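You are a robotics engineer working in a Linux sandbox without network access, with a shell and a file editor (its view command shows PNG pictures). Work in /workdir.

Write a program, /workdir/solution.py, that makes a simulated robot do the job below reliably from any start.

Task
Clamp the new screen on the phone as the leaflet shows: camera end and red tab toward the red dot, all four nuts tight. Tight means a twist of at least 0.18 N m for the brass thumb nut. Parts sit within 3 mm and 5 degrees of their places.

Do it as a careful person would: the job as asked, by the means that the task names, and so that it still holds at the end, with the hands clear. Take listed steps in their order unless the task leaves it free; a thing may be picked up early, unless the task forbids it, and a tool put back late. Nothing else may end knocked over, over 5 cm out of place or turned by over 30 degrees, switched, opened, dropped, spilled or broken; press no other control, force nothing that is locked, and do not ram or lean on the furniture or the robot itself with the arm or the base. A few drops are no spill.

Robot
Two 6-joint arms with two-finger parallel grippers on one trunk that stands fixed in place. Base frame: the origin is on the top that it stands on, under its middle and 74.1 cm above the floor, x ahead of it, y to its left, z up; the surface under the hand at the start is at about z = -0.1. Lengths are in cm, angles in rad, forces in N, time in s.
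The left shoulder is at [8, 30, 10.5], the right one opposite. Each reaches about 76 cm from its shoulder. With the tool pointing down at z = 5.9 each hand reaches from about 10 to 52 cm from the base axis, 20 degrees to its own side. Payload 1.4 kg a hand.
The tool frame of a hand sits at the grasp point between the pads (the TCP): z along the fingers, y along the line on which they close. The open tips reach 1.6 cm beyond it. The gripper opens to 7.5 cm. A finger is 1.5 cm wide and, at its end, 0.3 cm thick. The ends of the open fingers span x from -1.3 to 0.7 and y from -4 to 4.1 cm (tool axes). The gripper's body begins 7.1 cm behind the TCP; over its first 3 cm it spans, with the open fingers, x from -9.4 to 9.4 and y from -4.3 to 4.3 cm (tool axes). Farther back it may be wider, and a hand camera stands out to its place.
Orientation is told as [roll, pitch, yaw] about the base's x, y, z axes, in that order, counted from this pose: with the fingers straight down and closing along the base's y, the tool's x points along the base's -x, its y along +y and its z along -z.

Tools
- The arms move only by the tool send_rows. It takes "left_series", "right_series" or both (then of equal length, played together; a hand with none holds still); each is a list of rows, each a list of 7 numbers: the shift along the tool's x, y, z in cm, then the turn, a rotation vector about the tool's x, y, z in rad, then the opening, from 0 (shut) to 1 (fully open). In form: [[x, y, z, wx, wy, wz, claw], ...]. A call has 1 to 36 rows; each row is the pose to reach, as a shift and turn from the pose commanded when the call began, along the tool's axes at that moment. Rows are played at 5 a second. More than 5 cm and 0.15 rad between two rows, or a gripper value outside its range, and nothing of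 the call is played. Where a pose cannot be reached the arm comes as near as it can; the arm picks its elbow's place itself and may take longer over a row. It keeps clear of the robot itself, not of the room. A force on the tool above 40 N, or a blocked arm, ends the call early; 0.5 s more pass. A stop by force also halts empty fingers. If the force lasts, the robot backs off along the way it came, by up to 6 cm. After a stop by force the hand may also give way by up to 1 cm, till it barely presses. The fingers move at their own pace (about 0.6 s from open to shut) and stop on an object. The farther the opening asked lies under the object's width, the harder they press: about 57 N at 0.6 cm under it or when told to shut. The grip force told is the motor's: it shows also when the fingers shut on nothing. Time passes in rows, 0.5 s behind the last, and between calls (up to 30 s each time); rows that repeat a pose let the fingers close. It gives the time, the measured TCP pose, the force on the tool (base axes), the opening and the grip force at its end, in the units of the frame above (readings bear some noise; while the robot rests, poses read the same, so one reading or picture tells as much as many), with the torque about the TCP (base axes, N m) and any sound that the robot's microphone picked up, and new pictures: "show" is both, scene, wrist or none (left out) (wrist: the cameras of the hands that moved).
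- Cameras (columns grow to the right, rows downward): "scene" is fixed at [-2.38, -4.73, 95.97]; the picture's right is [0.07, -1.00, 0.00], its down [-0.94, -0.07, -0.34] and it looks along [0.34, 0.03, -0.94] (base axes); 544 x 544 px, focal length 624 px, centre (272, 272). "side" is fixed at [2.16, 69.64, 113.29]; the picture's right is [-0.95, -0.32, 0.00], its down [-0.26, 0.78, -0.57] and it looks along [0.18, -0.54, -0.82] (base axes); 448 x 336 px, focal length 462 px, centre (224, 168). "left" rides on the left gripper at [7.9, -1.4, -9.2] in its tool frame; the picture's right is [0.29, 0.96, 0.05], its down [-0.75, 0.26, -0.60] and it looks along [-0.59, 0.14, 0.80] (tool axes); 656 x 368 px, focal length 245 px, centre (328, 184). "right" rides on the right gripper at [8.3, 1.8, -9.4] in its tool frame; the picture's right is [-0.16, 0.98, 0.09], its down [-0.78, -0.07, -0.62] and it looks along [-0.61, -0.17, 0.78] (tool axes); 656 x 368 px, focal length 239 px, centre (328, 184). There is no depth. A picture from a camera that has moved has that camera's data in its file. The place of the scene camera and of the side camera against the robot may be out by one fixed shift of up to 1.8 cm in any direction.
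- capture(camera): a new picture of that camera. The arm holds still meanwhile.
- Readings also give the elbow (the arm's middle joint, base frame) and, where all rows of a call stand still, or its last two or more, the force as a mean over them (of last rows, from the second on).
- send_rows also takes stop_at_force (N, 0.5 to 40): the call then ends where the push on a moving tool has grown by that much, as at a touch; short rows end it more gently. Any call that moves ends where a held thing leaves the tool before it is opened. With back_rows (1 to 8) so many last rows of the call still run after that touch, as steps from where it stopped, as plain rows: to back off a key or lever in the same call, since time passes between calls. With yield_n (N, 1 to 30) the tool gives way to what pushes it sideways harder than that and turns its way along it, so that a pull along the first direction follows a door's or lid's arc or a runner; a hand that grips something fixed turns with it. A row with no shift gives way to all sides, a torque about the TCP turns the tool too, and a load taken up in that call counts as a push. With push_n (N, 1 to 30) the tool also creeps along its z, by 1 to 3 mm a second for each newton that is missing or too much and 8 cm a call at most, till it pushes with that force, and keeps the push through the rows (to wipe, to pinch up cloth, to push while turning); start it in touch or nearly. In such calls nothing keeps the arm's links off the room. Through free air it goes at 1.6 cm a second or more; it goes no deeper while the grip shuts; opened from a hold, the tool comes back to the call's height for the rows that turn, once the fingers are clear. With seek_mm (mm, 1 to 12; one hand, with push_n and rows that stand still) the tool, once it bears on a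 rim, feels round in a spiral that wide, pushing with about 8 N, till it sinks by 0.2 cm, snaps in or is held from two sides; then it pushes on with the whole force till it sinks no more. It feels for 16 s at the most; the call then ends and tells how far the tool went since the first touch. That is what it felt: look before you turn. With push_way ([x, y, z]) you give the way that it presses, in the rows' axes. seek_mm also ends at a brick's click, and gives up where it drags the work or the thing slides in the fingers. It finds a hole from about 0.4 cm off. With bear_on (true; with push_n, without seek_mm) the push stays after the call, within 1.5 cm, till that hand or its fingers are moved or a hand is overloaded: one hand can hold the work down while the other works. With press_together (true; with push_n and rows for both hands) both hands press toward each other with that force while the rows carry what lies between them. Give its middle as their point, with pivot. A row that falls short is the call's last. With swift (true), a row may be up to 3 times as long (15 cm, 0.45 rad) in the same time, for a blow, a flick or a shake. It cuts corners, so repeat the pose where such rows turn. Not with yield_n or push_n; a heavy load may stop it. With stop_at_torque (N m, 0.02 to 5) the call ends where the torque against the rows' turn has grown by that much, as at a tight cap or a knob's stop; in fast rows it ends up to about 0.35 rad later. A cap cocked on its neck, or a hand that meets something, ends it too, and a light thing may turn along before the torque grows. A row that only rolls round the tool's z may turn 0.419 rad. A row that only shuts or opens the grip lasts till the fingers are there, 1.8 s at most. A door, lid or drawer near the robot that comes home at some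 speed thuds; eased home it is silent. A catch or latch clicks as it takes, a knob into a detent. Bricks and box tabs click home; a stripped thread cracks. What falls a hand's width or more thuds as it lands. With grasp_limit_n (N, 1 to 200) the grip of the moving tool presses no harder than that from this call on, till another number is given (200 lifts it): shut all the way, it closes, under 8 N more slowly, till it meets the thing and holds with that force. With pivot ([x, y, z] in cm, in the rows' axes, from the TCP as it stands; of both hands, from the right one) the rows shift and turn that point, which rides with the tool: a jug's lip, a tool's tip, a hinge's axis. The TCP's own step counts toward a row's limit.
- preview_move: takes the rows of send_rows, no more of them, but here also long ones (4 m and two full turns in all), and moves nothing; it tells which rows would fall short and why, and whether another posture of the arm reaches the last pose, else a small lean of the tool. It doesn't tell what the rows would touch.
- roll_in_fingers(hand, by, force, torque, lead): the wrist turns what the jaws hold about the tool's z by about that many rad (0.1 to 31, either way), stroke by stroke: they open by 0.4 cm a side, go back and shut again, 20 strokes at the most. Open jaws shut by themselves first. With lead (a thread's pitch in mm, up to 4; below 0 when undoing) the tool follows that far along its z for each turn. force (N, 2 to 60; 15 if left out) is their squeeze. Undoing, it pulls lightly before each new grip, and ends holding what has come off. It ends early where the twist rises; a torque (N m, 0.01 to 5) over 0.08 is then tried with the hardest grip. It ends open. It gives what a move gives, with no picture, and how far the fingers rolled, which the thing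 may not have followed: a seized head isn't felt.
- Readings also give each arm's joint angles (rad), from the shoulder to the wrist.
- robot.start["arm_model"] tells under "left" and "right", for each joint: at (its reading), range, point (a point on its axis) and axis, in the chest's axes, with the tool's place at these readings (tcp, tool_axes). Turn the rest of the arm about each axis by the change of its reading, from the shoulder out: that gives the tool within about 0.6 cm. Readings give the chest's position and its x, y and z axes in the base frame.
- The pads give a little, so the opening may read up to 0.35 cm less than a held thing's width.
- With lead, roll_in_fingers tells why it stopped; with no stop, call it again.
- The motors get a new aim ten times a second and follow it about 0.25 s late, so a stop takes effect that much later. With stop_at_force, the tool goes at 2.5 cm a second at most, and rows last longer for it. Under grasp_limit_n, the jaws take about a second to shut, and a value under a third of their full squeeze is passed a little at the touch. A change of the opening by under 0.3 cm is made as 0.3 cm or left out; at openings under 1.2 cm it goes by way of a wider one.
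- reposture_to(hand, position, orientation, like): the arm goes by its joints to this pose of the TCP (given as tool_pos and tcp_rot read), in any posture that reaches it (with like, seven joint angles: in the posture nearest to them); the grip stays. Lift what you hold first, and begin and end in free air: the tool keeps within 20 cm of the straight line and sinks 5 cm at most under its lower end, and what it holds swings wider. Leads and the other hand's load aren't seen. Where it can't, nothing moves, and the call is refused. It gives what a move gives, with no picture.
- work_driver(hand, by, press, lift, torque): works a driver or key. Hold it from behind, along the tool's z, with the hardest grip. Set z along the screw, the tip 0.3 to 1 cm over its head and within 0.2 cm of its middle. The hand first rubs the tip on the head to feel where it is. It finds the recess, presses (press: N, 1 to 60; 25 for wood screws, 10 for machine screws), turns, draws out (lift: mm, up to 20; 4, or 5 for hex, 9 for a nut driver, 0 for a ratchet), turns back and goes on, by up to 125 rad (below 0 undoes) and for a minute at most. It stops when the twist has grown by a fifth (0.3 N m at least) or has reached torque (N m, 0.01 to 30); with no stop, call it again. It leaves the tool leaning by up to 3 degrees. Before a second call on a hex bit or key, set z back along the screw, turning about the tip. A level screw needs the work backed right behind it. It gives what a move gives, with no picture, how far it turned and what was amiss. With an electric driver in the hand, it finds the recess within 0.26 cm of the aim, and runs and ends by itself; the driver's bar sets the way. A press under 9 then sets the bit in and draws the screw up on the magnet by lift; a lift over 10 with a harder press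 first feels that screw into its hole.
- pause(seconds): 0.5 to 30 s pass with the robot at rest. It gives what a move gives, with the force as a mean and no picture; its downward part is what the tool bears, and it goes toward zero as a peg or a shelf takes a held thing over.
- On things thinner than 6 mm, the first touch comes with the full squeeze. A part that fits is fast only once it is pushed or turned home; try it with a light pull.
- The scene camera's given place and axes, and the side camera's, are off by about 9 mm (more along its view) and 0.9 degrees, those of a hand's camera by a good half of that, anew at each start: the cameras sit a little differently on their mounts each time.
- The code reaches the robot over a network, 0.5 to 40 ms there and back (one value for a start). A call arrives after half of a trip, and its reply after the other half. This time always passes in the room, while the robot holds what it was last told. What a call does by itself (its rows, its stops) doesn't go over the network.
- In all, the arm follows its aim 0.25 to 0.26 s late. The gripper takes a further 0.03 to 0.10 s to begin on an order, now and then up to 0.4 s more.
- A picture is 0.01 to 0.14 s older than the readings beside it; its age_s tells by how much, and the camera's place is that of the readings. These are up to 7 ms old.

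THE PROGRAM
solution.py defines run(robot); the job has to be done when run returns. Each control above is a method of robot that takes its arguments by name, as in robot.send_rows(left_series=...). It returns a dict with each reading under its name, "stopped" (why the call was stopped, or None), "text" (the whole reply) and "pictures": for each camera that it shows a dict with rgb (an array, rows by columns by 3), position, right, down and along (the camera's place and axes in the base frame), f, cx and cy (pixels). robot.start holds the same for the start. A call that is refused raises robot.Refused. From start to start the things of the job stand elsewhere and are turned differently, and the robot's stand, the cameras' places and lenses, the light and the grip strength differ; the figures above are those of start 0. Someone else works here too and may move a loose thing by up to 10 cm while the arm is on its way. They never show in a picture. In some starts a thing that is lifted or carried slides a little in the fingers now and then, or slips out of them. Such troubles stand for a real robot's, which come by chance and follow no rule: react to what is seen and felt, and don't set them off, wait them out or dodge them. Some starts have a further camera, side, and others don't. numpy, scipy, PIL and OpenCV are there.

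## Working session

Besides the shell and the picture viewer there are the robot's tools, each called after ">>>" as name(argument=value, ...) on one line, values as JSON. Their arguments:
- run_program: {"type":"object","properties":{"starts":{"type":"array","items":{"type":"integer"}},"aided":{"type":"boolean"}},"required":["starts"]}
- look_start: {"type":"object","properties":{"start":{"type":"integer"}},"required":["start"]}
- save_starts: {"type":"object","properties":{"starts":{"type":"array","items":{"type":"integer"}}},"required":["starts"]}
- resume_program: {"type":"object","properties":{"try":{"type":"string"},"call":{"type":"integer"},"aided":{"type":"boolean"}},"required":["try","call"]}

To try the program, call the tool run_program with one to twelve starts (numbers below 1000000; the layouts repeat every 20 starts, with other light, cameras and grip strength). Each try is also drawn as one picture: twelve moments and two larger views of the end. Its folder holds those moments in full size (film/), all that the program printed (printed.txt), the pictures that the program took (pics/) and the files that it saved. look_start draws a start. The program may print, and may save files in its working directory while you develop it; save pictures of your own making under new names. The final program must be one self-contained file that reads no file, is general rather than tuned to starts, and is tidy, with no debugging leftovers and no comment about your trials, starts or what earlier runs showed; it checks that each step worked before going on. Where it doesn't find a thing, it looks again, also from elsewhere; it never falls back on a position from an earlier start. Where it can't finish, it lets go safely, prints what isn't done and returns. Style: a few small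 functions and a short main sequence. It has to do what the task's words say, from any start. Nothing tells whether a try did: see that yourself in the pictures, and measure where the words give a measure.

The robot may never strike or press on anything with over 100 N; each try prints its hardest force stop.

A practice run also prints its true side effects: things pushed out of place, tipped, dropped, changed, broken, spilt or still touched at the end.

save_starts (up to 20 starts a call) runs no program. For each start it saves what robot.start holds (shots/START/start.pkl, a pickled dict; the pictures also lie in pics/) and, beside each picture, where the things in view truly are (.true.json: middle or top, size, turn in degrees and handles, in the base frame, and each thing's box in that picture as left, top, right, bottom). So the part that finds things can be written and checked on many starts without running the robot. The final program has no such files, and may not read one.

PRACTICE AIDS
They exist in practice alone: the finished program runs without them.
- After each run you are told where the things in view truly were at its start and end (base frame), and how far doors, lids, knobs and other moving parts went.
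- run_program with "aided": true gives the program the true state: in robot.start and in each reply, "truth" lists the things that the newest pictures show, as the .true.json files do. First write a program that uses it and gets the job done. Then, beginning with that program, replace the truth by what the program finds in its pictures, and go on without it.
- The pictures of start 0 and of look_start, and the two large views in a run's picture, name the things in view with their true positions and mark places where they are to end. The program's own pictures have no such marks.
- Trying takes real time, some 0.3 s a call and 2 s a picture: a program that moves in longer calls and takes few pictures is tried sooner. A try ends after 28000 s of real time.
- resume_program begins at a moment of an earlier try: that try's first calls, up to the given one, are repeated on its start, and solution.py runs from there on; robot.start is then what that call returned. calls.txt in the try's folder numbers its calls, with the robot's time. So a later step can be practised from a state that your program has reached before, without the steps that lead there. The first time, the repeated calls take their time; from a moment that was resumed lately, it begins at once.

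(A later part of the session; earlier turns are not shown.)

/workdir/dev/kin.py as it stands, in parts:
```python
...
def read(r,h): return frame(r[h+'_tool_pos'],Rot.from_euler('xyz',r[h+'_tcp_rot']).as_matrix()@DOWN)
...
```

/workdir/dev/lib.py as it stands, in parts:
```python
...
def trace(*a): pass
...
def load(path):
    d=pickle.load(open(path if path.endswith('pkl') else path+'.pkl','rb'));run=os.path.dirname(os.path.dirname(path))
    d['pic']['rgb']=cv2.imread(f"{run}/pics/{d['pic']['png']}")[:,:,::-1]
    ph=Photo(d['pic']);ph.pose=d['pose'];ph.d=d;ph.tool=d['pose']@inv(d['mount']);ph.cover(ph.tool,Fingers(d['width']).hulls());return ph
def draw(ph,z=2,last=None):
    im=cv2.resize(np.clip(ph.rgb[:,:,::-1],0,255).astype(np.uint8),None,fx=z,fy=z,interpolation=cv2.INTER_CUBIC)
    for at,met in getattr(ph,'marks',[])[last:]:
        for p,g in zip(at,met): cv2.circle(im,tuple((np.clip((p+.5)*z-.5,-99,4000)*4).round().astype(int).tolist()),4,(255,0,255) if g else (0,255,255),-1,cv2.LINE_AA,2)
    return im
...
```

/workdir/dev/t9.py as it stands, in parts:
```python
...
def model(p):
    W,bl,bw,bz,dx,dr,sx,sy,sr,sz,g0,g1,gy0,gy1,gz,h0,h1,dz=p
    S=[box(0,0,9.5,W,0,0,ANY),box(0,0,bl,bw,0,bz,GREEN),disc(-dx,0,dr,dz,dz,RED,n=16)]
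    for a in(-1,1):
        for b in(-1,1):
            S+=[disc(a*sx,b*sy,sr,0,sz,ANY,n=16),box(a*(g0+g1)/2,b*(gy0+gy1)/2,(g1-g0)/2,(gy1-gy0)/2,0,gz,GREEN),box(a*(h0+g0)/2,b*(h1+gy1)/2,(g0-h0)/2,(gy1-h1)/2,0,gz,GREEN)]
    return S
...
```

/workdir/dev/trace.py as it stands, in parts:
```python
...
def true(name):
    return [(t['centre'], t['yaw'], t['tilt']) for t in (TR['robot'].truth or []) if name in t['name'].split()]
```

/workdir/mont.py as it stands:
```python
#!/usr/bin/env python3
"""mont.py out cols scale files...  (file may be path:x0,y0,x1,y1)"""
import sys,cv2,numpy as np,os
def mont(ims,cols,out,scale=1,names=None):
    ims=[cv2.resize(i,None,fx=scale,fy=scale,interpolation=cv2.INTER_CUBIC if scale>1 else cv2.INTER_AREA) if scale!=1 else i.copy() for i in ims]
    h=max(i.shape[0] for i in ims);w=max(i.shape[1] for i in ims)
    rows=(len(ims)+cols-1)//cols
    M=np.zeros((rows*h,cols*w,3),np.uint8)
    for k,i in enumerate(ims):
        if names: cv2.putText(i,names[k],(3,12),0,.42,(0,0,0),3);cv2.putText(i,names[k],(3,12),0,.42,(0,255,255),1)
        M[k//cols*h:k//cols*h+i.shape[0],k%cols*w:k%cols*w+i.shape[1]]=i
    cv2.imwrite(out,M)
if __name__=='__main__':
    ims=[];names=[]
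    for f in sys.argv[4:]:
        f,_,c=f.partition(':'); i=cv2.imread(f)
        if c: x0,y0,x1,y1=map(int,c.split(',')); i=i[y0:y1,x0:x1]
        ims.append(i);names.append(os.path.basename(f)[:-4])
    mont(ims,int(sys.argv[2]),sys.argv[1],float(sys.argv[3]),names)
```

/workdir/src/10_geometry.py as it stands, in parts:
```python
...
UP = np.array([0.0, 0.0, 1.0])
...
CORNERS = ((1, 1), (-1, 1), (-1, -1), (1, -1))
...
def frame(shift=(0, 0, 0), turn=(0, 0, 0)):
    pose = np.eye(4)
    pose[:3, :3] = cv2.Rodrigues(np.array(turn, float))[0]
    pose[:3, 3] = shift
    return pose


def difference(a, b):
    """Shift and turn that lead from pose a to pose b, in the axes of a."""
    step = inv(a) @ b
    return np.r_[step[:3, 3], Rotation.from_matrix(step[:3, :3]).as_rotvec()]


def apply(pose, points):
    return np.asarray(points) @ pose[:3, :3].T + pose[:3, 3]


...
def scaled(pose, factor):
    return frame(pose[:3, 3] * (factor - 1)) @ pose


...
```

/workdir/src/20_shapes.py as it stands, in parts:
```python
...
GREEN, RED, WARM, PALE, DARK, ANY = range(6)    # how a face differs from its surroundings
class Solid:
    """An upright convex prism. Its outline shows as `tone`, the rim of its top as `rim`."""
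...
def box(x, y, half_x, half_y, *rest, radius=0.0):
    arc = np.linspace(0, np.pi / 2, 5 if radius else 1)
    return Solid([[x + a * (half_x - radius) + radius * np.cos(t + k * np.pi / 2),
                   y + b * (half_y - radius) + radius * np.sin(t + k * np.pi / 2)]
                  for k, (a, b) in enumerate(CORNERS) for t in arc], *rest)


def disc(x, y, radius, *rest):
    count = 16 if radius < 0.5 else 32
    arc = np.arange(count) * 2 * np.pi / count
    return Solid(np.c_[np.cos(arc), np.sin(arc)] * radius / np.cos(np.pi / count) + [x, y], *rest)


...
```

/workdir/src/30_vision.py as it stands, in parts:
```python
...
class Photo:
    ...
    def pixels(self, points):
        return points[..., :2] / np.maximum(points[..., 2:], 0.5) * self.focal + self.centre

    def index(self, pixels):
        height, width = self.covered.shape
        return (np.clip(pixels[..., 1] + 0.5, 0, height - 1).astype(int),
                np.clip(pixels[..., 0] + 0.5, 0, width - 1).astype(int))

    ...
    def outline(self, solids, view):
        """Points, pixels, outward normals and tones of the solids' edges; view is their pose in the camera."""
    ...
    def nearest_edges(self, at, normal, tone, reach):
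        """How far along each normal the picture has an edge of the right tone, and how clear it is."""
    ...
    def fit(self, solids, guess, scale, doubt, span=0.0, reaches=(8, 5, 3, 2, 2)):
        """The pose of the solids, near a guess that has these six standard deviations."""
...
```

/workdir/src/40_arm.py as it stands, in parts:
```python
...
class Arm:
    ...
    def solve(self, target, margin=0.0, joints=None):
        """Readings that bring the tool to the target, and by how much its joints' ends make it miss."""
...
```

View /workdir/start0/pics/000_scene.png

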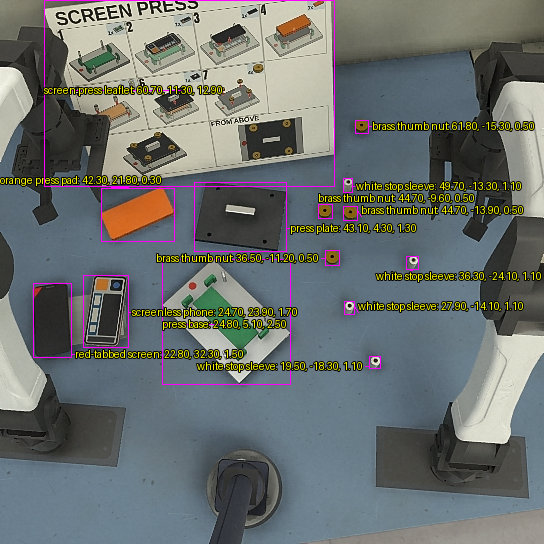

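```bash
cd /workdir && ls runs; grep view runs/007_start2/trace.txt | head -40; cat dev/ba.py; python3 -c "
import json;d=json.load(open('shots/0/pics/'+sorted([f for f in __import__('os').listdir('shots/0/pics') if f.endswith('scene.true.json')])[0]));print(json.dumps(d)[:3500])"
```

```text
002_start1
003_start0
005_start14
005_start5
005_start6
006_start14
006_start5
006_start6
007_start13
007_start2
007_start5
[12 18s] view phone dbg/0012_l 33.2 26.7 0.7 2.845
[14 20s] view phone dbg/0014_l 33.2 26.7 0.7 2.845
[16 25s] view phone dbg/0016_l 33.2 26.7 0.7 2.845
[19 30s] view screen dbg/0019_l 32.8 39.0 0.7 -3.107
[21 33s] view screen dbg/0021_l 32.8 39.0 0.7 -3.107
[23 38s] view screen dbg/0023_l 32.8 39.0 0.7 -3.107
[26 42s] view pad dbg/0026_l 46.8 29.2 -0.8 -1.641
[28 44s] view pad dbg/0028_l 46.8 29.2 -0.8 -1.641
[30 49s] view pad dbg/0030_l 46.8 29.2 -0.8 -1.641
[33 53s] view plate dbg/0033_l 43.4 7.3 -0.8 -1.606
[35 56s] view plate dbg/0035_l 43.4 7.3 -0.8 -1.606
[37 61s] view plate dbg/0037_l 43.4 7.3 -0.8 -1.606
[49 85s] view sleeve dbg/0049_r 30.8 -0.5 -0.8 2.182
[51 88s] view sleeve dbg/0051_r 30.8 -0.5 -0.8 2.182
[53 92s] view sleeve dbg/0053_r 30.8 -0.5 -0.8 2.182
[56 96s] view sleeve dbg/0056_r 26.7 -15.9 -0.8 -2.007
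[58 99s] view sleeve dbg/0058_r 26.7 -15.9 -0.8 -2.007
[60 104s] view sleeve dbg/0060_r 26.7 -15.9 -0.8 -2.007
[63 108s] view nut dbg/0063_r 38.2 -9.8 -0.8 0.96
[65 111s] view nut dbg/0065_r 38.2 -9.8 -0.8 0.96
[67 116s] view nut dbg/0067_r 38.2 -9.8 -0.8 0.96
[70 120s] view nut dbg/0070_r 45.8 -8.6 -0.8 1.623
[72 122s] view nut dbg/0072_r 45.8 -8.6 -0.8 1.623
[74 127s] view nut dbg/0074_r 45.8 -8.6 -0.8 1.623
from vis1 import *
def bundle(views,model,p,names,iters=(4,3,3,2,2,2),fix=(),cal=False):
    p=np.array(p,float);cams=sorted({(v['s'],v['h']) for v in views});NP=len(p);N=NP+2*len(cams)
    for reach in iters:
        A=np.zeros((N,N));b=np.zeros(N);S=model(p);Sd=[model(p+np.eye(NP)[j]*1e-3) for j in range(NP)];rs=[]
        for v in views:
            ph=v['ph'];v['T'],v['q'],v['ob']=fit(ph,v['M'],S,v['T'],[1,1,1,.05,.05,.05],(2,reach))
            if v['ob'] is None: continue
            rows,u,n,good,_=v['ob'];T=v['T'];P=realise(S,rows)[0]
            f=lambda P,T=T:(ph.pix(apply(T,P))*n).sum(1)
            f0=f(P);t,sc=find_edges(ph,ph.pix(apply(T,P)),n,rows[:,5].astype(int),reach,reach)
            w=sc/(1+(t/(.4*reach))**2)**2;rs+=list(t[sc>0])
            Jp=np.zeros((len(P),N));Jp[:,:NP]=np.array([(f(realise(s,rows)[0])-f0)/1e-3 for s in Sd]).T
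            if cal:
                c=NP+2*cams.index((v['s'],v['h']));d=ph.pix(apply(T,P))-ph.c
                Jp[:,c]=(d*n).sum(1);Jp[:,c+1]=(d*n).sum(1)*(d*d).sum(1)/ph.f**2
            Jt=np.array([(f(P,T@twist(np.eye(6)[j]*1e-4))-f0)/1e-4 for j in range(6)]).T
            K=np.linalg.solve((Jt.T*w)@Jt+np.eye(6)*1e-2,Jt.T*w);Jr=Jp-Jt@(K@Jp);tr=t-Jt@(K@t)
            A+=(Jr.T*w)@Jr;b+=(Jr.T*w)@tr
        d=np.linalg.solve(A+np.diag([1e12 if j<NP and names[j] in fix else 10 for j in range(N)]),b);p+=d[:NP]
        for v in views:
            c=NP+2*cams.index((v['s'],v['h']));v['ph'].f*=1+d[c];v['ph'].k+=d[c+1];v['df']=v.get('df',0)+d[c]
    print('med',np.median(np.abs(rs)).round(3),dict(zip(names,p.round(3).tolist())))
    if cal: print({(v['s'],v['h'][0]):(round(float(v['df']),4),round(float(v['ph'].k),4)) for v in views})
    return p
{"time_s": 0.0, "things": [{"name": "press base", "centre": [24.8, 5.1, 2.5], "size": [17.6, 11.1, 5.3], "yaw": -131.0, "tilt": 0, "foot_top_z": [-0.1, 5.2], "box": [162, 259, 290, 384]}, {"name": "screenless phone", "centre": [24.7, 23.9, 1.7], "size": [11.5, 5.5, 0.6], "yaw": -179.0, "tilt": 0, "foot_top_z": [1.4, 2.0], "box": [83, 275, 128, 347]}, {"name": "red-tabbed screen", "centre": [22.8, 32.3, 1.5], "size": [11.5, 5.5, 0.2], "yaw": -166.0, "tilt": 0, "foot_top_z": [1.4, 1.6], "box": [33, 283, 71, 357]}, {"name": "orange press pad", "centre": [42.3, 21.8, 0.3], "size": [11.4, 5.4, 0.9], "yaw": -59.0, "tilt": 0, "foot_top_z": [-0.1, 0.8], "box": [101, 188, 174, 241]}, {"name": "press plate", "centre": [43.1, 4.3, 1.3], "size": [13.9, 10.8, 3.0], "yaw": -94.0, "tilt": 0, "foot_top_z": [-0.1, 2.8], "box": [194, 182, 286, 251]}, {"name": "white stop sleeve", "centre": [19.5, -18.3, 1.1], "size": [1.4, 1.4, 2.4], "yaw": 99.0, "tilt":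 0, "foot_top_z": [-0.1, 2.3], "box": [369, 356, 380, 368]}, {"name": "white stop sleeve", "centre": [36.3, -24.1, 1.1], "size": [1.4, 1.4, 2.4], "yaw": 125.0, "tilt": 0, "foot_top_z": [-0.1, 2.3], "box": [406, 256, 418, 269]}, {"name": "white stop sleeve", "centre": [27.9, -14.1, 1.1], "size": [1.4, 1.4, 2.4], "yaw": -25.0, "tilt": 0, "foot_top_z": [-0.1, 2.3], "box": [344, 301, 354, 314]}, {"name": "white stop sleeve", "centre": [49.7, -13.3, 1.1], "size": [1.4, 1.4, 2.4], "yaw": 177.0, "tilt": 0, "foot_top_z": [-0.1, 2.3], "box": [343, 178, 352, 192]}, {"name": "brass thumb nut", "centre": [36.5, -11.2, 0.5], "size": [2.3, 2.3, 1.2], "yaw": 141.0, "tilt": 0, "foot_top_z": [-0.1, 1.1], "box": [325, 250, 339, 265]}, {"name": "brass thumb nut", "centre": [44.7, -13.9, 0.5], "size": [2.3, 2.3, 1.2], "yaw": 37.0, "tilt": 0, "foot_top_z": [-0.1, 1.1], "box": [343, 206, 357, 220]}, {"name": "brass thumb nut", "centre": [61.8, -15.3, 0.5], "size": [2.3, 2.3, 1.2], "yaw": 41.0, "tilt": 0, "foot_top_z": [-0.1, 1.1], "box": [355, 120, 368, 133]}, {"name": "brass thumb nut", "centre": [44.7, -9.6, 0.5], "size": [2.3, 2.3, 1.2], "yaw": 28.0, "tilt": 0, "foot_top_z": [-0.1, 1.1], "box": [318, 204, 332, 218]}, {"name": "screen press leaflet", "centre": [60.7, 11.3, 12.9], "size": [41.2, 18.9, 26.0], "yaw": -77.0, "tilt": 0, "foot_top_z": [-0.1, 25.9], "box": [44, 0, 334, 186]}, {"name": "lamp lens", "centre": [35.3, 64.7, 0.4], "size": [7.3, 3.8, 1.0], "yaw": -79.0, "tilt": 0, "foot_top_z": [-0.1, 0.9]}]}
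```

```bash
cd /workdir && cat > dev/t13.py <<'E'
from lib import *
V={}
for s in (2,5,13):
    run=f'/workdir/runs/007_start{s}'
    L=open(run+'/trace.txt').read()
    sc=json.load(open(glob.glob(f'/workdir/shots/{s}/pics/*scene.true.json')[0]))['things'][0]['size'][0]/19
    for m in re.finditer(r'view (\w+) (\S+) (\S+) (\S+) (\S+) (\S+)',L):
        ph=load(run+'/'+m[2]);x,y,z,w=map(float,m.groups()[2:])
        V.setdefault(m[1],[]).append(dict(s=s,ph=ph,T=frame([x,y,z],w*UP),sc=sc))
if __name__=='__main__':
  for n,ns in (('a',('phone','screen')),('b',('pad','plate')),('c',('sleeve','nut'))):
    ims=[]
    for k in ns:
        for v in V[k][::1 if n!='c' else 2]:
            ph=v['ph'];c=ph.pixels(apply(inv(ph.pose)@v['T'],[0,0,1.]));r=130 if n!='c' else 45
            im=cv2.getRectSubPix(np.ascontiguousarray(ph.d['pic']['rgb'][:,:,::-1]),(2*r,2*r),tuple(c));ims.append(im)
    mont(ims,6,f'/workdir/v/{n}.png',1 if n!='c' else 2.8)
E
cd dev && python3 t13.py
```

```text
(no output)
```

View /workdir/v/a.png

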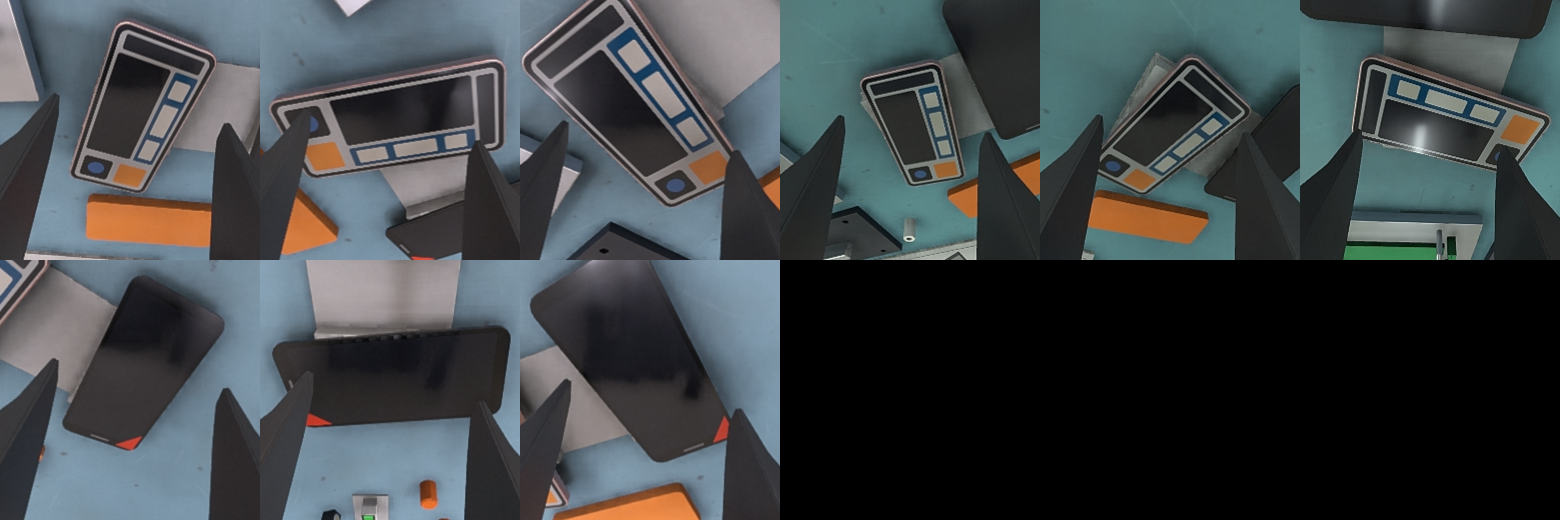

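View /workdir/v/b.png

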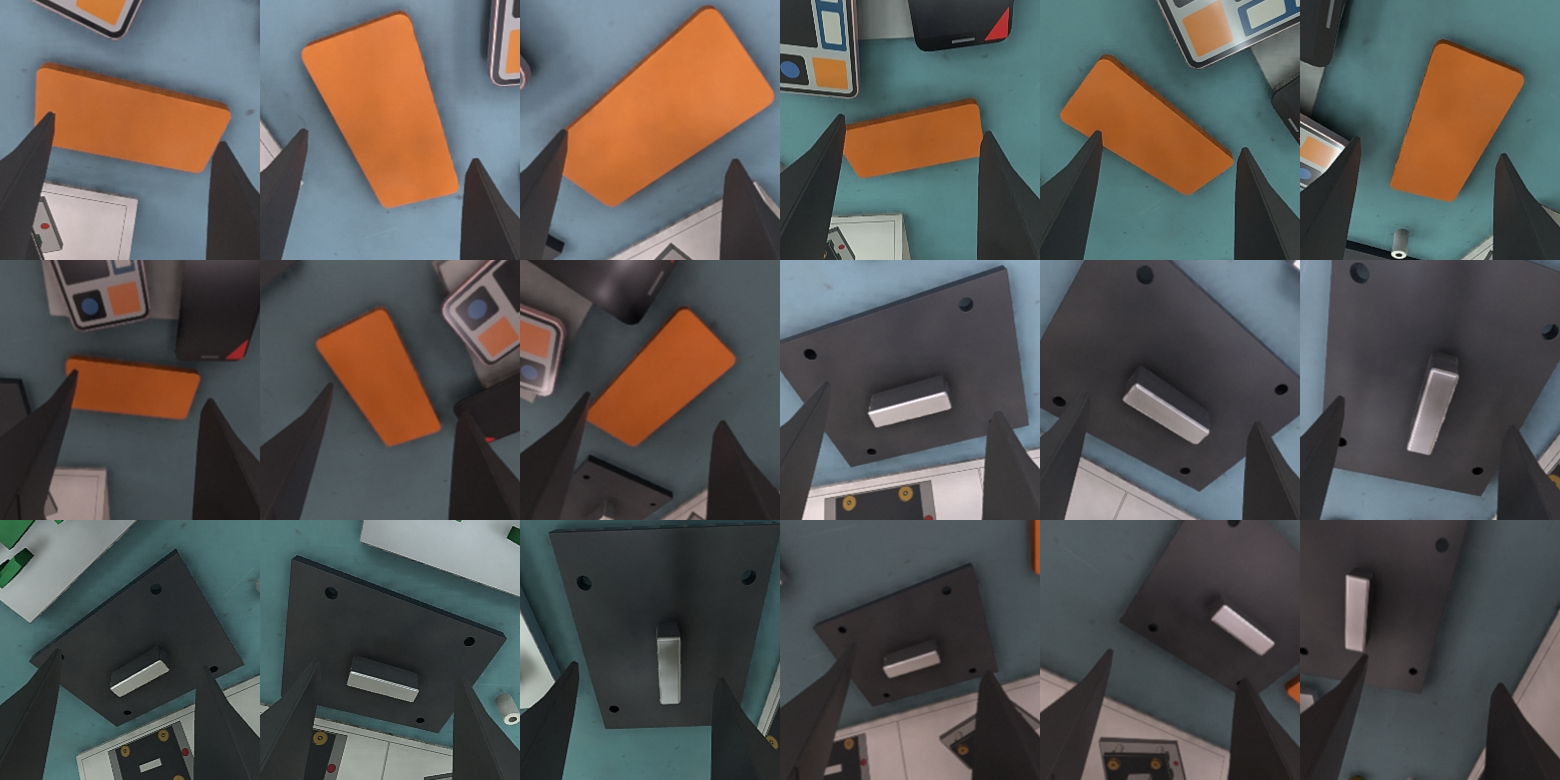

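View /workdir/v/c.png

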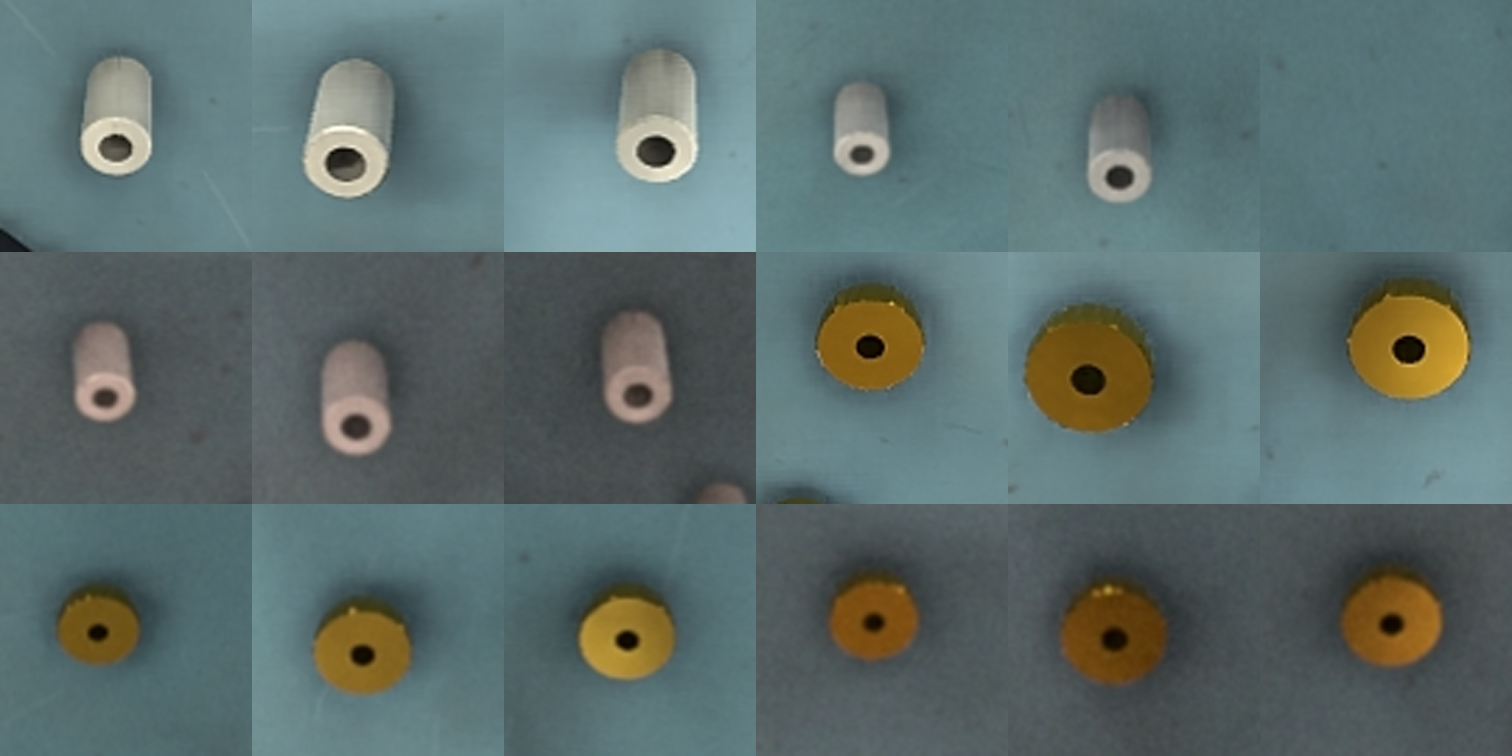

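```bash
cd /workdir && cat > dev/ba2.py <<'E'
from lib import *
def bundle(views,model,P,fix=(),iters=(3,3,2,2,2),doubt=[1,1,1,.02,.02,.05]):
    names=list(P);p=np.array(list(P.values()),float);N=len(p);mk=lambda p:model(**dict(zip(names,p)))
    for reach in iters:
        A=np.zeros((N,N));b=np.zeros(N);S=mk(p);Sd=[mk(p+np.eye(N)[j]*1e-6) for j in range(N)];sh=[]
        for v in views:
            ph=v['ph'];f=ph.fit(S,v['T'],v['sc'],doubt,0,(reach+2,reach,2));v['T']=f.pose;sh.append(f.share)
            view=scaled(inv(ph.pose)@v['T'],1/v['sc']);pts,at,n,tone=ph.outline(S,view)
            ok=ph.covered[ph.index(at)]==0
            o=[ph.outline(s,view)[1] for s in Sd]
            if any(len(a)!=len(at) for a in o): continue
            Jp=np.array([((a-at)*n).sum(1)/1e-6 for a in o]).T
            Jt=np.array([((ph.pixels(apply(view@frame(e[:3],e[3:]),pts))-at)*n).sum(1)/1e-5 for e in np.eye(6)*1e-5]).T
            t,c=ph.nearest_edges(at,n,tone,reach);w=ok*c/(1+(t/(.4*reach))**2)**2
            K=np.linalg.solve((Jt.T*w)@Jt+np.diag([1e-2,1e-2,1e-2,1e3,1e3,1e-2]),Jt.T*w);Jr=Jp-Jt@(K@Jp);tr=t-Jt@(K@t)
            A+=(Jr.T*w)@Jr;b+=(Jr.T*w)@tr
        p+=np.linalg.solve(A+np.diag([1e12 if k in fix else 10 for k in names]),b)
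    print(np.array(sh).round(2),dict(zip(names,p.round(3).tolist())))
    return dict(zip(names,p))
def crops(views,r):
    ims=[]
    for v in views:
        ph=v['ph'];c=ph.pixels(apply(inv(ph.pose)@v['T'],[0,0,1.]));z=2 if r>80 else 4
        ims.append(cv2.getRectSubPix(draw(ph,z,-1),(2*r*z,2*r*z),tuple(c*z)))
    return ims
E
cat > dev/t14.py <<'E'
from t13 import *
from ba2 import *
def rc(x0,x1,y0,y1,z,t,r=0): return box((x0+x1)/2,(y0+y1)/2,(x1-x0)/2,(y1-y0)/2,z,z,t,radius=r)
def phone(a,b,c,d,r1,r2,b0,b1,b2,b3,c0,c1,c2,c3,o2,o3):
    z=.7
    return [box(0,0,6.2,2.95,0,z,None),box(0,0,a,b,z,z,DARK,radius=r1),box(0,0,c,d,z,z,PALE,radius=r2),rc(b0,b1,b2,b3,z,DARK),rc(c0,c1,c2,c3,z,DARK,.3),rc(c0,c1,o2,o3,z,WARM)]
def screen(a,b,r,x0,y0,x1,y1): return [box(0,0,a,b,0,.25,DARK,radius=r),Solid([[x0,y0],[x1,y0],[x0,y1]],.25,.25,RED)]
def pad(a,b,r,h): return [box(0,0,a,b,0,h,WARM,PALE,radius=r)]
def plate(a,b,h,r,sx,sy,ha,hb,hh): return [box(0,0,a,b,0,h,ANY,ANY),box(0,0,ha,hb,h,hh,None),box(0,0,ha,hb,hh,hh,PALE)]+[disc(i*sx,j*sy,r,h,h,ANY) for i,j in CORNERS]
def sleeve(r,h,b): return [disc(0,0,r,0,h,PALE,PALE),disc(0,0,b,h,h,DARK)]
def nut(r,h,b): return [disc(0,0,r,0,h,WARM,PALE),disc(0,0,b,h,h,DARK)]
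M=dict(phone=(phone,dict(a=6.03,b=2.8,c=5.78,d=2.58,r1=.7,r2=.5,b0=-2.85,b1=4.35,b2=-.68,b3=2.38,c0=-5.42,c1=-3.47,c2=.24,c3=2.2,o2=-2.25,o3=-.26),['a']),
 screen=(screen,dict(a=6.2,b=2.95,r=.8,x0=-5.95,y0=-2.75,x1=-4.25,y1=-1.3),['a']),pad=(pad,dict(a=6.15,b=2.9,r=.55,h=1.),['a']),
 plate=(plate,dict(a=7.5,b=5.8,h=.8,r=.38,sx=5.029,sy=4.623,ha=2.5,hb=.65,hh=3.2),['a']),sleeve=(sleeve,dict(r=.75,h=2.6,b=.34),['h']),nut=(nut,dict(r=1.25,h=1.3,b=.3),['r']))
ims=[];i2=[]
for n,(m,P,fix) in M.items():
    vs=[]
    for v in V[n]:
        v['T0']=v['T'];f=v['ph'].fit(m(**P),v['T'],v['sc'],[1,1,1,.02,.02,.05],0,(10,6,4,3,2));v['T']=f.pose
        if f.share>.5: vs.append(v)
    print(n);bundle(vs,m,P,fix)
    print(np.array([np.r_[v['s'],(v['T']-v['T0'])[:3,3],difference(v['T0'],v['T'])[3:]] for v in vs]).round(2).T)
    if n in('sleeve','nut'): i2+=crops(vs[::3],36)
    else: ims+=crops(vs[1::3],130)
mont(ims,3,'/workdir/v/a.png');mont(i2,6,'/workdir/v/b.png')
E
cd dev && python3 t14.py; python3 - <<'E'
import json,glob,numpy as np
R={}
for s in range(20):
    T=[t for f in glob.glob(f'/workdir/shots/{s}/pics/*scene.true.json') for t in json.load(open(f))['things']]
    sc=T[0]['size'][0]/19
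    for t in T: R.setdefault(t['name'],{})[s]=np.array(t['size'])/sc
for k,v in R.items():
    if len(v)>12: print(k,np.mean(list(v.values()),0).round(3))
E
```

```text
phone
[0.96 0.94 0.91 0.59] {'a': 6.03, 'b': 2.8, 'c': 5.78, 'd': 2.58, 'r1': 0.7, 'r2': 0.5, 'b0': -2.85, 'b1': 4.35, 'b2': -0.68, 'b3': 2.38, 'c0': -5.42, 'c1': -3.47, 'c2': 0.24, 'c3': 2.2, 'o2': -2.25, 'o3': -0.26}
[[ 2.    2.    2.    5.  ]
 [-0.05 -0.08 -0.08  1.23]
 [ 0.21  0.2  -0.    0.38]
 [-0.15 -0.12 -0.09  0.03]
 [ 0.    0.   -0.01 -0.05]
 [-0.   -0.    0.   -0.01]
 [ 0.01  0.    0.    0.05]]
screen
[0.97 0.97 0.88] {'a': 6.2, 'b': 2.95, 'r': 0.8, 'x0': -5.95, 'y0': -2.75, 'x1': -4.25, 'y1': -1.3}
[[ 2.    2.    2.  ]
 [-0.14 -0.23 -0.11]
 [ 0.22  0.22 -0.07]
 [-0.19 -0.22 -0.15]
 [-0.01 -0.   -0.02]
 [-0.   -0.01 -0.  ]
 [ 0.    0.01 -0.  ]]
pad
[1.   1.   1.   0.68 0.99 0.77 0.93] {'a': 6.15, 'b': 2.894, 'r': 0.604, 'h': 0.829}
[[ 2.    2.    2.    5.   13.   13.   13.  ]
 [-0.14 -0.03 -0.01  1.27  0.38  0.42  0.42]
 [ 0.05  0.39  0.02  0.31  0.17  0.2  -0.02]
 [-0.01 -0.04  0.15  0.43  0.01 -0.04 -0.03]
 [-0.    0.01 -0.    0.1  -0.    0.    0.  ]
 [ 0.    0.01  0.01  0.01  0.    0.01 -0.  ]
 [-0.    0.   -0.01 -0.01 -0.01 -0.01 -0.02]]
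plate
[1.   1.   0.97 0.99] {'a': 7.5, 'b': 5.802, 'h': 0.927, 'r': 0.379, 'sx': 5.018, 'sy': 4.619, 'ha': 2.582, 'hb': 0.687, 'hh': 3.048}
[[ 2.    2.    2.   13.  ]
 [ 0.08  0.31  0.16  0.36]
 [ 0.02  0.19 -0.11  0.05]
 [ 0.08  0.12  0.24 -0.1 ]
 [-0.    0.    0.   -0.  ]
 [ 0.   -0.   -0.    0.01]
 [ 0.01  0.01  0.   -0.01]]
sleeve
[0.99 0.93 0.92 0.99 0.98 0.94 1.   0.99 1.   0.98 0.99 0.99 1.  ] {'r': 0.791, 'h': 2.6, 'b': 0.345}
[[ 2.    2.    2.    5.    5.    5.    5.   13.   13.   13.   13.   13.   13.  ]
 [ 0.2  -0.56  0.23  0.33  0.12  0.07  0.58  0.1  -0.15  0.05  0.15 -0.15  0.18]
 [-0.12  0.2  -0.7  -0.68  0.02 -1.11 -0.41 -0.6  -0.02 -1.   -0.38  0.05 -0.99]
 [-1.03 -1.02 -1.03 -0.84 -0.79 -0.94 -1.07 -0.67 -0.69 -0.86 -0.81 -0.71 -0.73]
 [-0.   -0.    0.    0.    0.   -0.   -0.   -0.02 -0.01  0.   -0.01 -0.   -0.  ]
 [ 0.    0.01  0.   -0.02 -0.01 -0.02 -0.   -0.   -0.    0.02  0.01 -0.    0.02]
 [ 0.    0.01  0.01  0.01  0.01 -0.    0.01 -0.   -0.    0.01  0.    0.02  0.  ]]
nut
[0.94 0.94 0.97 0.99 0.94 0.96 0.99 0.99 0.97 0.86 0.93 0.84 0.87 0.93 0.9 ] {'r': 1.25, 'h': 0.71, 'b': 0.304}
[[ 2.    2.    2.    5.    5.    5.    5.    5.    5.   13.   13.   13.   13.   13.   13.  ]
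 [-0.24 -0.52 -0.23  0.62  0.15  0.26  0.56  0.    0.69  0.19 -0.19  0.15  0.24 -0.13  0.37]
 [-1.06 -0.12 -1.11 -0.85 -0.22 -1.2   0.37  0.55 -0.2  -0.13  0.16 -0.71 -0.07  0.19 -0.69]
 [-0.29 -0.65 -0.33 -0.52 -0.46 -0.39 -0.21 -0.04 -0.15 -0.27 -0.12 -0.3  -0.19 -0.15 -0.23]
 [-0.   -0.01  0.   -0.   -0.01 -0.01  0.01 -0.    0.01 -0.   -0.    0.   -0.   -0.   -0.  ]
 [ 0.   -0.    0.01  0.   -0.01  0.01  0.01 -0.01 -0.    0.01  0.   -0.    0.    0.01  0.  ]
 [ 0.01 -0.01 -0.   -0.    0.   -0.01 -0.01  0.    0.   -0.   -0.01  0.    0.    0.    0.  ]]
press base [19.    11.996  5.754]
screenless phone [12.392  5.897  0.698]
red-tabbed screen [12.392  5.897  0.261]
orange press pad [12.298  5.798  0.999]
press plate [14.994 11.6    3.206]
white stop sleeve [1.484 1.484 2.597]
brass thumb nut [2.508 2.508 1.291]
green button [1.329 1.329 0.95 ]
charge gauge [2.525 1.364 1.523]
```

View /workdir/v/a.png

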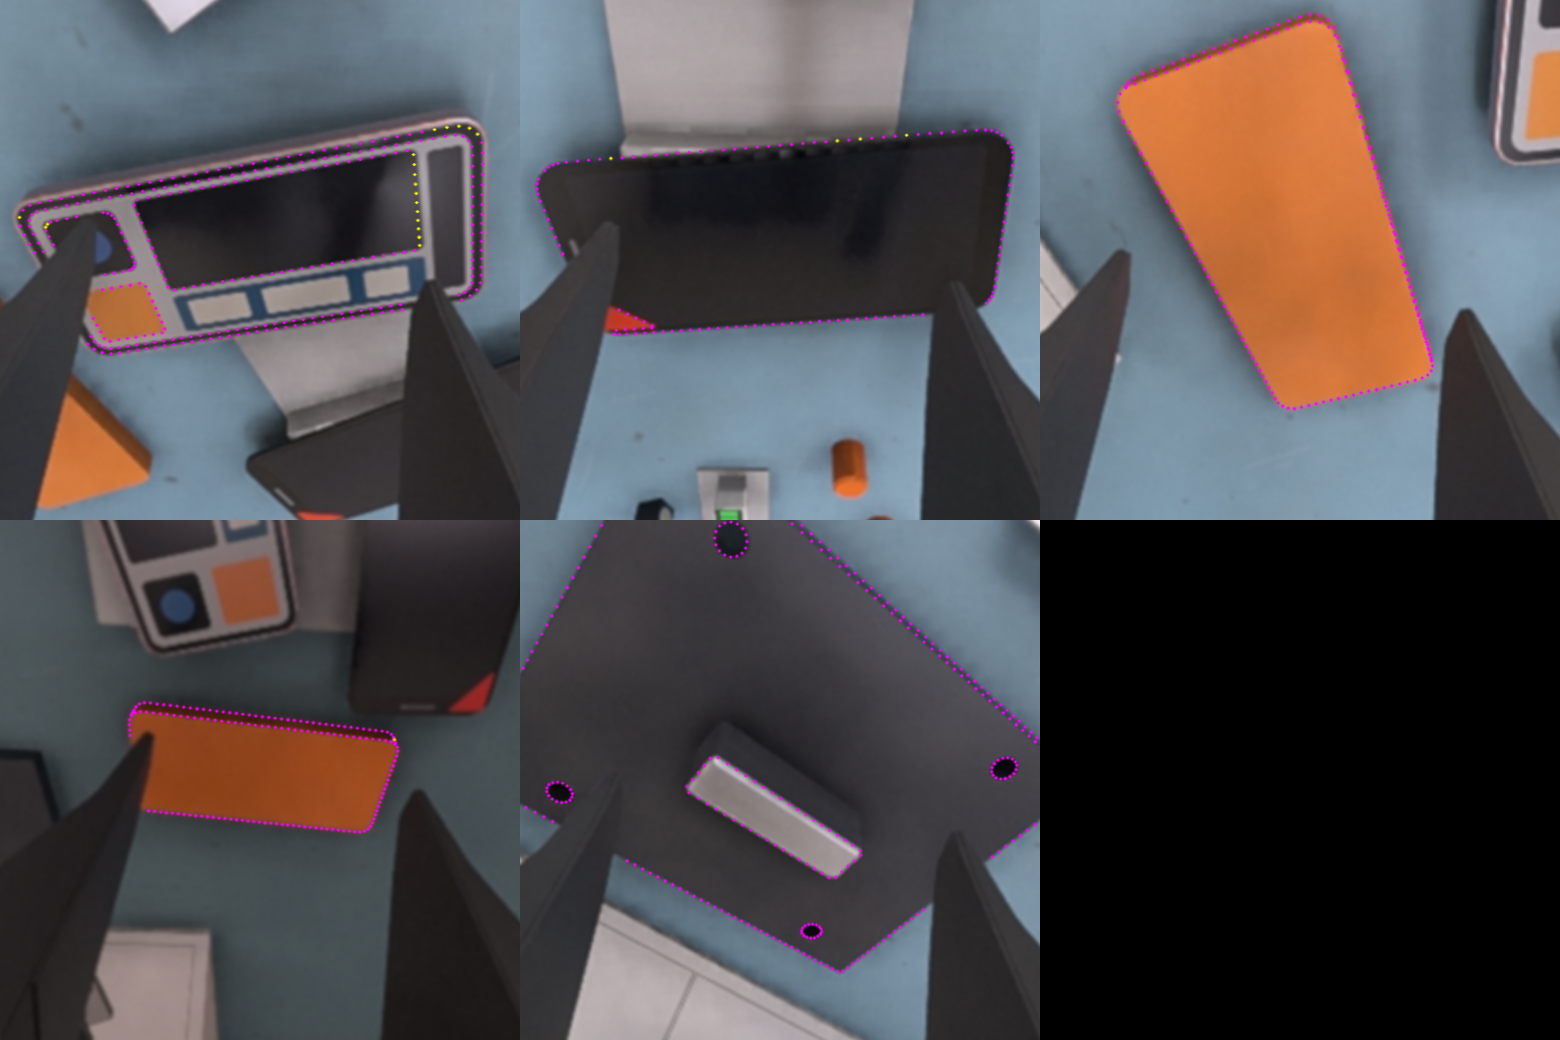

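```bash
cd /workdir/dev && python3 - <<'E'
s=open('t14.py').read()
s=s.replace("f=v['ph'].fit(m(**P),v['T'],v['sc'],[1,1,1,.02,.02,.05],0,(10,6,4,3,2))","f=v['ph'].fit(m(**P),v['T'],v['sc'],[1,1,.5,.02,.02,.05],2,(10,6,4,3,2))")
s=s.replace("    vs=[]\n","    vs=[];P={k:x+(k not in fix)*1.3e-4*(i+1) for i,(k,x) in enumerate(P.items())}\n")
s=s.replace("def nut(r,h,b): return [disc(0,0,r,0,h,WARM,PALE),disc(0,0,b,h,h,DARK)]","def nut(r,h,b): return [disc(0,0,r,h,1.3,WARM,PALE),disc(0,0,b,1.3,1.3,DARK)]").replace("r=1.25,h=1.3","r=1.25,h=.6")
s=s.replace("def sleeve(r,h,b): return [disc(0,0,r,0,h,PALE,PALE),disc(0,0,b,h,h,DARK)]","def sleeve(r,h,b): return [disc(0,0,r,h,2.6,PALE,PALE),disc(0,0,b,2.6,2.6,DARK)]").replace("r=.75,h=2.6,b=.34),['h']","r=.75,h=.1,b=.34),['r']")
open('t14.py','w').write(s)
E
python3 t14.py; grep -A1 base ../runs/007_start5/trace.txt | head -30;  grep  "^\[[0-9]* [0-9]*s\] \[" ../runs/007_start5/trace.txt; cd ..; ./mont.py v/c.png 2 5 start0/pics/000_scene.png:190,55,300,165 runs/007_start2/pics/$(python3 -c "
import pickle;print(pickle.load(open('runs/007_start2/dbg/0063_r.pkl','rb'))['pic']['png'])"):200,200,400,368
```

```text
phone
[1.   1.   1.   1.   0.99 0.98] {'a': 6.03, 'b': 2.786, 'c': 5.745, 'd': 2.54, 'r1': 0.579, 'r2': 0.414, 'b0': -2.842, 'b1': 4.447, 'b2': -0.701, 'b3': 2.348, 'c0': -5.438, 'c1': -3.446, 'c2': 0.233, 'c3': 2.231, 'o2': -2.232, 'o3': -0.241}
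[[ 2.    2.    2.    5.    5.    5.  ]
 [-0.12 -0.09 -0.11  1.28  1.41  1.34]
 [ 0.21  0.17  0.05  0.61  0.49  0.54]
 [-0.04 -0.09  0.02 -0.05 -0.    0.06]
 [-0.   -0.01 -0.01 -0.01 -0.01 -0.01]
 [-0.01 -0.   -0.01 -0.   -0.   -0.01]
 [ 0.01  0.01 -0.   -0.01 -0.   -0.02]]
screen
[0.96 0.98 0.91] {'a': 6.2, 'b': 2.935, 'r': 0.76, 'x0': -5.987, 'y0': -2.751, 'x1': -4.165, 'y1': -1.285}
[[ 2.    2.    2.  ]
 [-0.16 -0.23 -0.11]
 [ 0.21  0.22 -0.06]
 [-0.14 -0.22 -0.11]
 [-0.01 -0.01 -0.02]
 [-0.01 -0.01 -0.01]
 [ 0.    0.01 -0.01]]
pad
[1.   1.   1.   1.   1.   0.99 1.   0.79 0.93] {'a': 6.15, 'b': 2.884, 'r': 0.605, 'h': 0.853}
[[ 2.    2.    2.    5.    5.    5.   13.   13.   13.  ]
 [-0.14 -0.04 -0.01  1.51  1.47  1.48  0.39  0.42  0.42]
 [ 0.05  0.39  0.02  0.34  0.4   0.15  0.17  0.19 -0.02]
 [-0.03 -0.04  0.12  0.32  0.32  0.31 -0.02 -0.04 -0.05]
 [ 0.    0.01  0.    0.01  0.01  0.01  0.    0.01  0.01]
 [ 0.    0.01  0.01  0.02  0.01  0.01  0.    0.01 -0.  ]
 [-0.    0.   -0.01 -0.   -0.01 -0.02 -0.01 -0.01 -0.02]]
plate
[1.   0.99 0.99 1.   1.   0.91 1.  ] {'a': 7.5, 'b': 5.806, 'h': 0.941, 'r': 0.383, 'sx': 5.018, 'sy': 4.621, 'ha': 2.581, 'hb': 0.686, 'hh': 3.057}
[[ 2.    2.    2.    5.    5.    5.   13.  ]
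 [ 0.08  0.32  0.16  1.29  1.52  1.33  0.37]
 [ 0.02  0.19 -0.12  0.27  0.45  0.13  0.05]
 [ 0.06  0.1   0.22  0.61  0.62  0.71 -0.12]
 [-0.    0.    0.   -0.    0.    0.   -0.  ]
 [ 0.    0.   -0.    0.   -0.    0.    0.01]
 [ 0.01  0.01  0.   -0.    0.   -0.01 -0.01]]
sleeve
[1.   0.94 0.93 0.98 0.97 0.97 0.99 0.98 0.94 1.   0.99 1.   0.97 0.99 0.99 0.99] {'r': 0.75, 'h': 0.145, 'b': 0.331}
[[ 2.    2.    2.    2.    2.    2.    5.    5.    5.    5.   13.   13.   13.   13.   13.   13.  ]
 [-0.25 -0.48 -0.19 -0.53 -0.67 -0.52 -0.27 -0.2  -0.13 -0.05 -0.5  -0.37 -0.22 -0.45 -0.31 -0.14]
 [-0.49 -0.3  -0.51 -0.62 -0.46 -0.69 -0.6  -0.36 -0.65 -0.53 -0.66 -0.47 -0.6  -0.5  -0.42 -0.61]
 [-0.25 -0.32 -0.37 -0.3  -0.2  -0.27 -0.04 -0.08 -0.25 -0.24  0.16  0.05 -0.13  0.03  0.   -0.01]
 [ 0.    0.    0.   -0.01  0.01  0.   -0.    0.01 -0.01 -0.01 -0.02 -0.01  0.   -0.01 -0.    0.  ]
 [ 0.01  0.01  0.   -0.02 -0.02 -0.01 -0.02 -0.02 -0.02 -0.   -0.    0.    0.01  0.    0.    0.01]
 [ 0.01  0.    0.   -0.01 -0.    0.    0.01  0.01  0.    0.01  0.   -0.    0.01  0.    0.02  0.01]]
nut
[0.97 0.97 0.96 0.99 0.94 0.99 0.99 0.94 0.96 0.99 0.99 0.96 0.86 0.93 0.87 0.86 0.91 0.91] {'r': 1.25, 'h': 0.584, 'b': 0.312}
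[[ 2.    2.    2.    2.    2.    2.    5.    5.    5.    5.    5.    5.   13.   13.   13.   13.   13.   13.  ]
 [-0.25 -0.59 -0.25 -0.27 -0.52 -0.22  0.61  0.15  0.25  0.53  0.    0.67  0.18 -0.19  0.17  0.24 -0.13  0.36]
 [-0.5  -0.13 -1.06 -0.59 -0.13 -1.13 -0.85 -0.23 -1.2   0.34  0.55 -0.2  -0.14  0.15 -0.73 -0.07  0.19 -0.69]
 [-1.19 -1.13 -0.91 -1.21 -1.26 -0.98 -1.1  -1.03 -0.99 -0.76 -0.62 -0.72 -0.8  -0.66 -0.9  -0.74 -0.7  -0.78]
 [-0.    0.01  0.    0.01 -0.01  0.01 -0.   -0.01 -0.01  0.01 -0.    0.01 -0.    0.    0.   -0.   -0.   -0.01]
 [ 0.02 -0.    0.    0.01  0.    0.    0.01 -0.01  0.01  0.01 -0.01 -0.    0.01  0.   -0.    0.    0.01  0.01]
 [ 0.   -0.    0.01  0.   -0.01 -0.01 -0.    0.   -0.   -0.01  0.    0.   -0.   -0.01  0.    0.    0.    0.  ]]
[4 3s] base 0.947 648
[4 3s] survey miss [  -8.58  -13.62   -1.17  -61.39  -93.43 -104.04]
--
[6 7s] base 0.924 621
[6 7s] survey miss [ 1.05 -1.57 -0.21 -2.47  3.19  7.93]
--
[8 12s] base 0.978 613
[8 12s] survey miss [ 0.72  0.23  0.17 -3.79  1.17 -6.26]
--
[10 16s] base 0.966 430
[10 16s] survey miss [-0.32 -0.83 -1.4  -2.74  1.36  4.67]
--
[34 58s] base 0.853 576
[34 58s] survey miss [-10.63 -11.69  -0.67   5.76  13.58   2.14]
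--
[36 62s] base 0.912 519
[36 62s] survey miss [  2.31   0.38   0.65 -10.41   7.63   5.41]
--
[38 67s] base 0.956 581
[38 67s] survey miss [ 0.45 -0.79  0.42  5.43 -1.78 -6.22]
--
[40 71s] base 0.835 446
[40 71s] survey miss [ 0.25 -0.86  1.62 -3.74 -5.76  6.32]
[4 3s] [ 14.84 -38.56  18.74 -69.16  65.85 107.05   0.     0.     0.     0.     0.     0.  ] [26.37  4.38  1.05  0.27] 1.008
[6 7s] [ 15.79 -40.12  23.5  -70.48  64.98 107.61   0.     0.     0.     0.     0.     0.  ] [26.2   4.54  1.15  0.27] 0.998
[8 12s] [ 15.51 -39.51  24.36 -73.01  65.81 108.23   0.     0.     0.     0.     0.     0.  ] [26.21  4.52  1.16  0.27] 0.995
[10 16s] [ 14.54 -31.39  14.67 -71.17  66.4  100.87   0.     0.     0.     0.     0.     0.  ] [26.38  4.4   1.12  0.27] 0.995
[34 58s] [ 41.21 -33.26  22.62 -77.11  66.39 106.98 -17.91  23.48 -29.38  18.7    5.67   4.66] [25.66  3.91  0.97  0.25] 0.996
[36 62s] [ 46.07 -33.04  23.94 -78.7   66.36 104.7  -18.18  22.08 -23.09  20.32   6.9   14.68] [25.52  3.83  0.96  0.24] 0.994
[38 67s] [ 45.98 -32.22  23.87 -79.43  66.38 106.21 -17.85  22.08 -21.34  20.15   8.28  11.16] [25.54  3.81  0.93  0.24] 0.994
[40 71s] [ 52.07 -32.51  21.05 -76.35  66.35 104.69 -17.13  12.11  -8.53  15.59   7.27  20.96] [25.38  3.69  1.01  0.23] 0.995
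```

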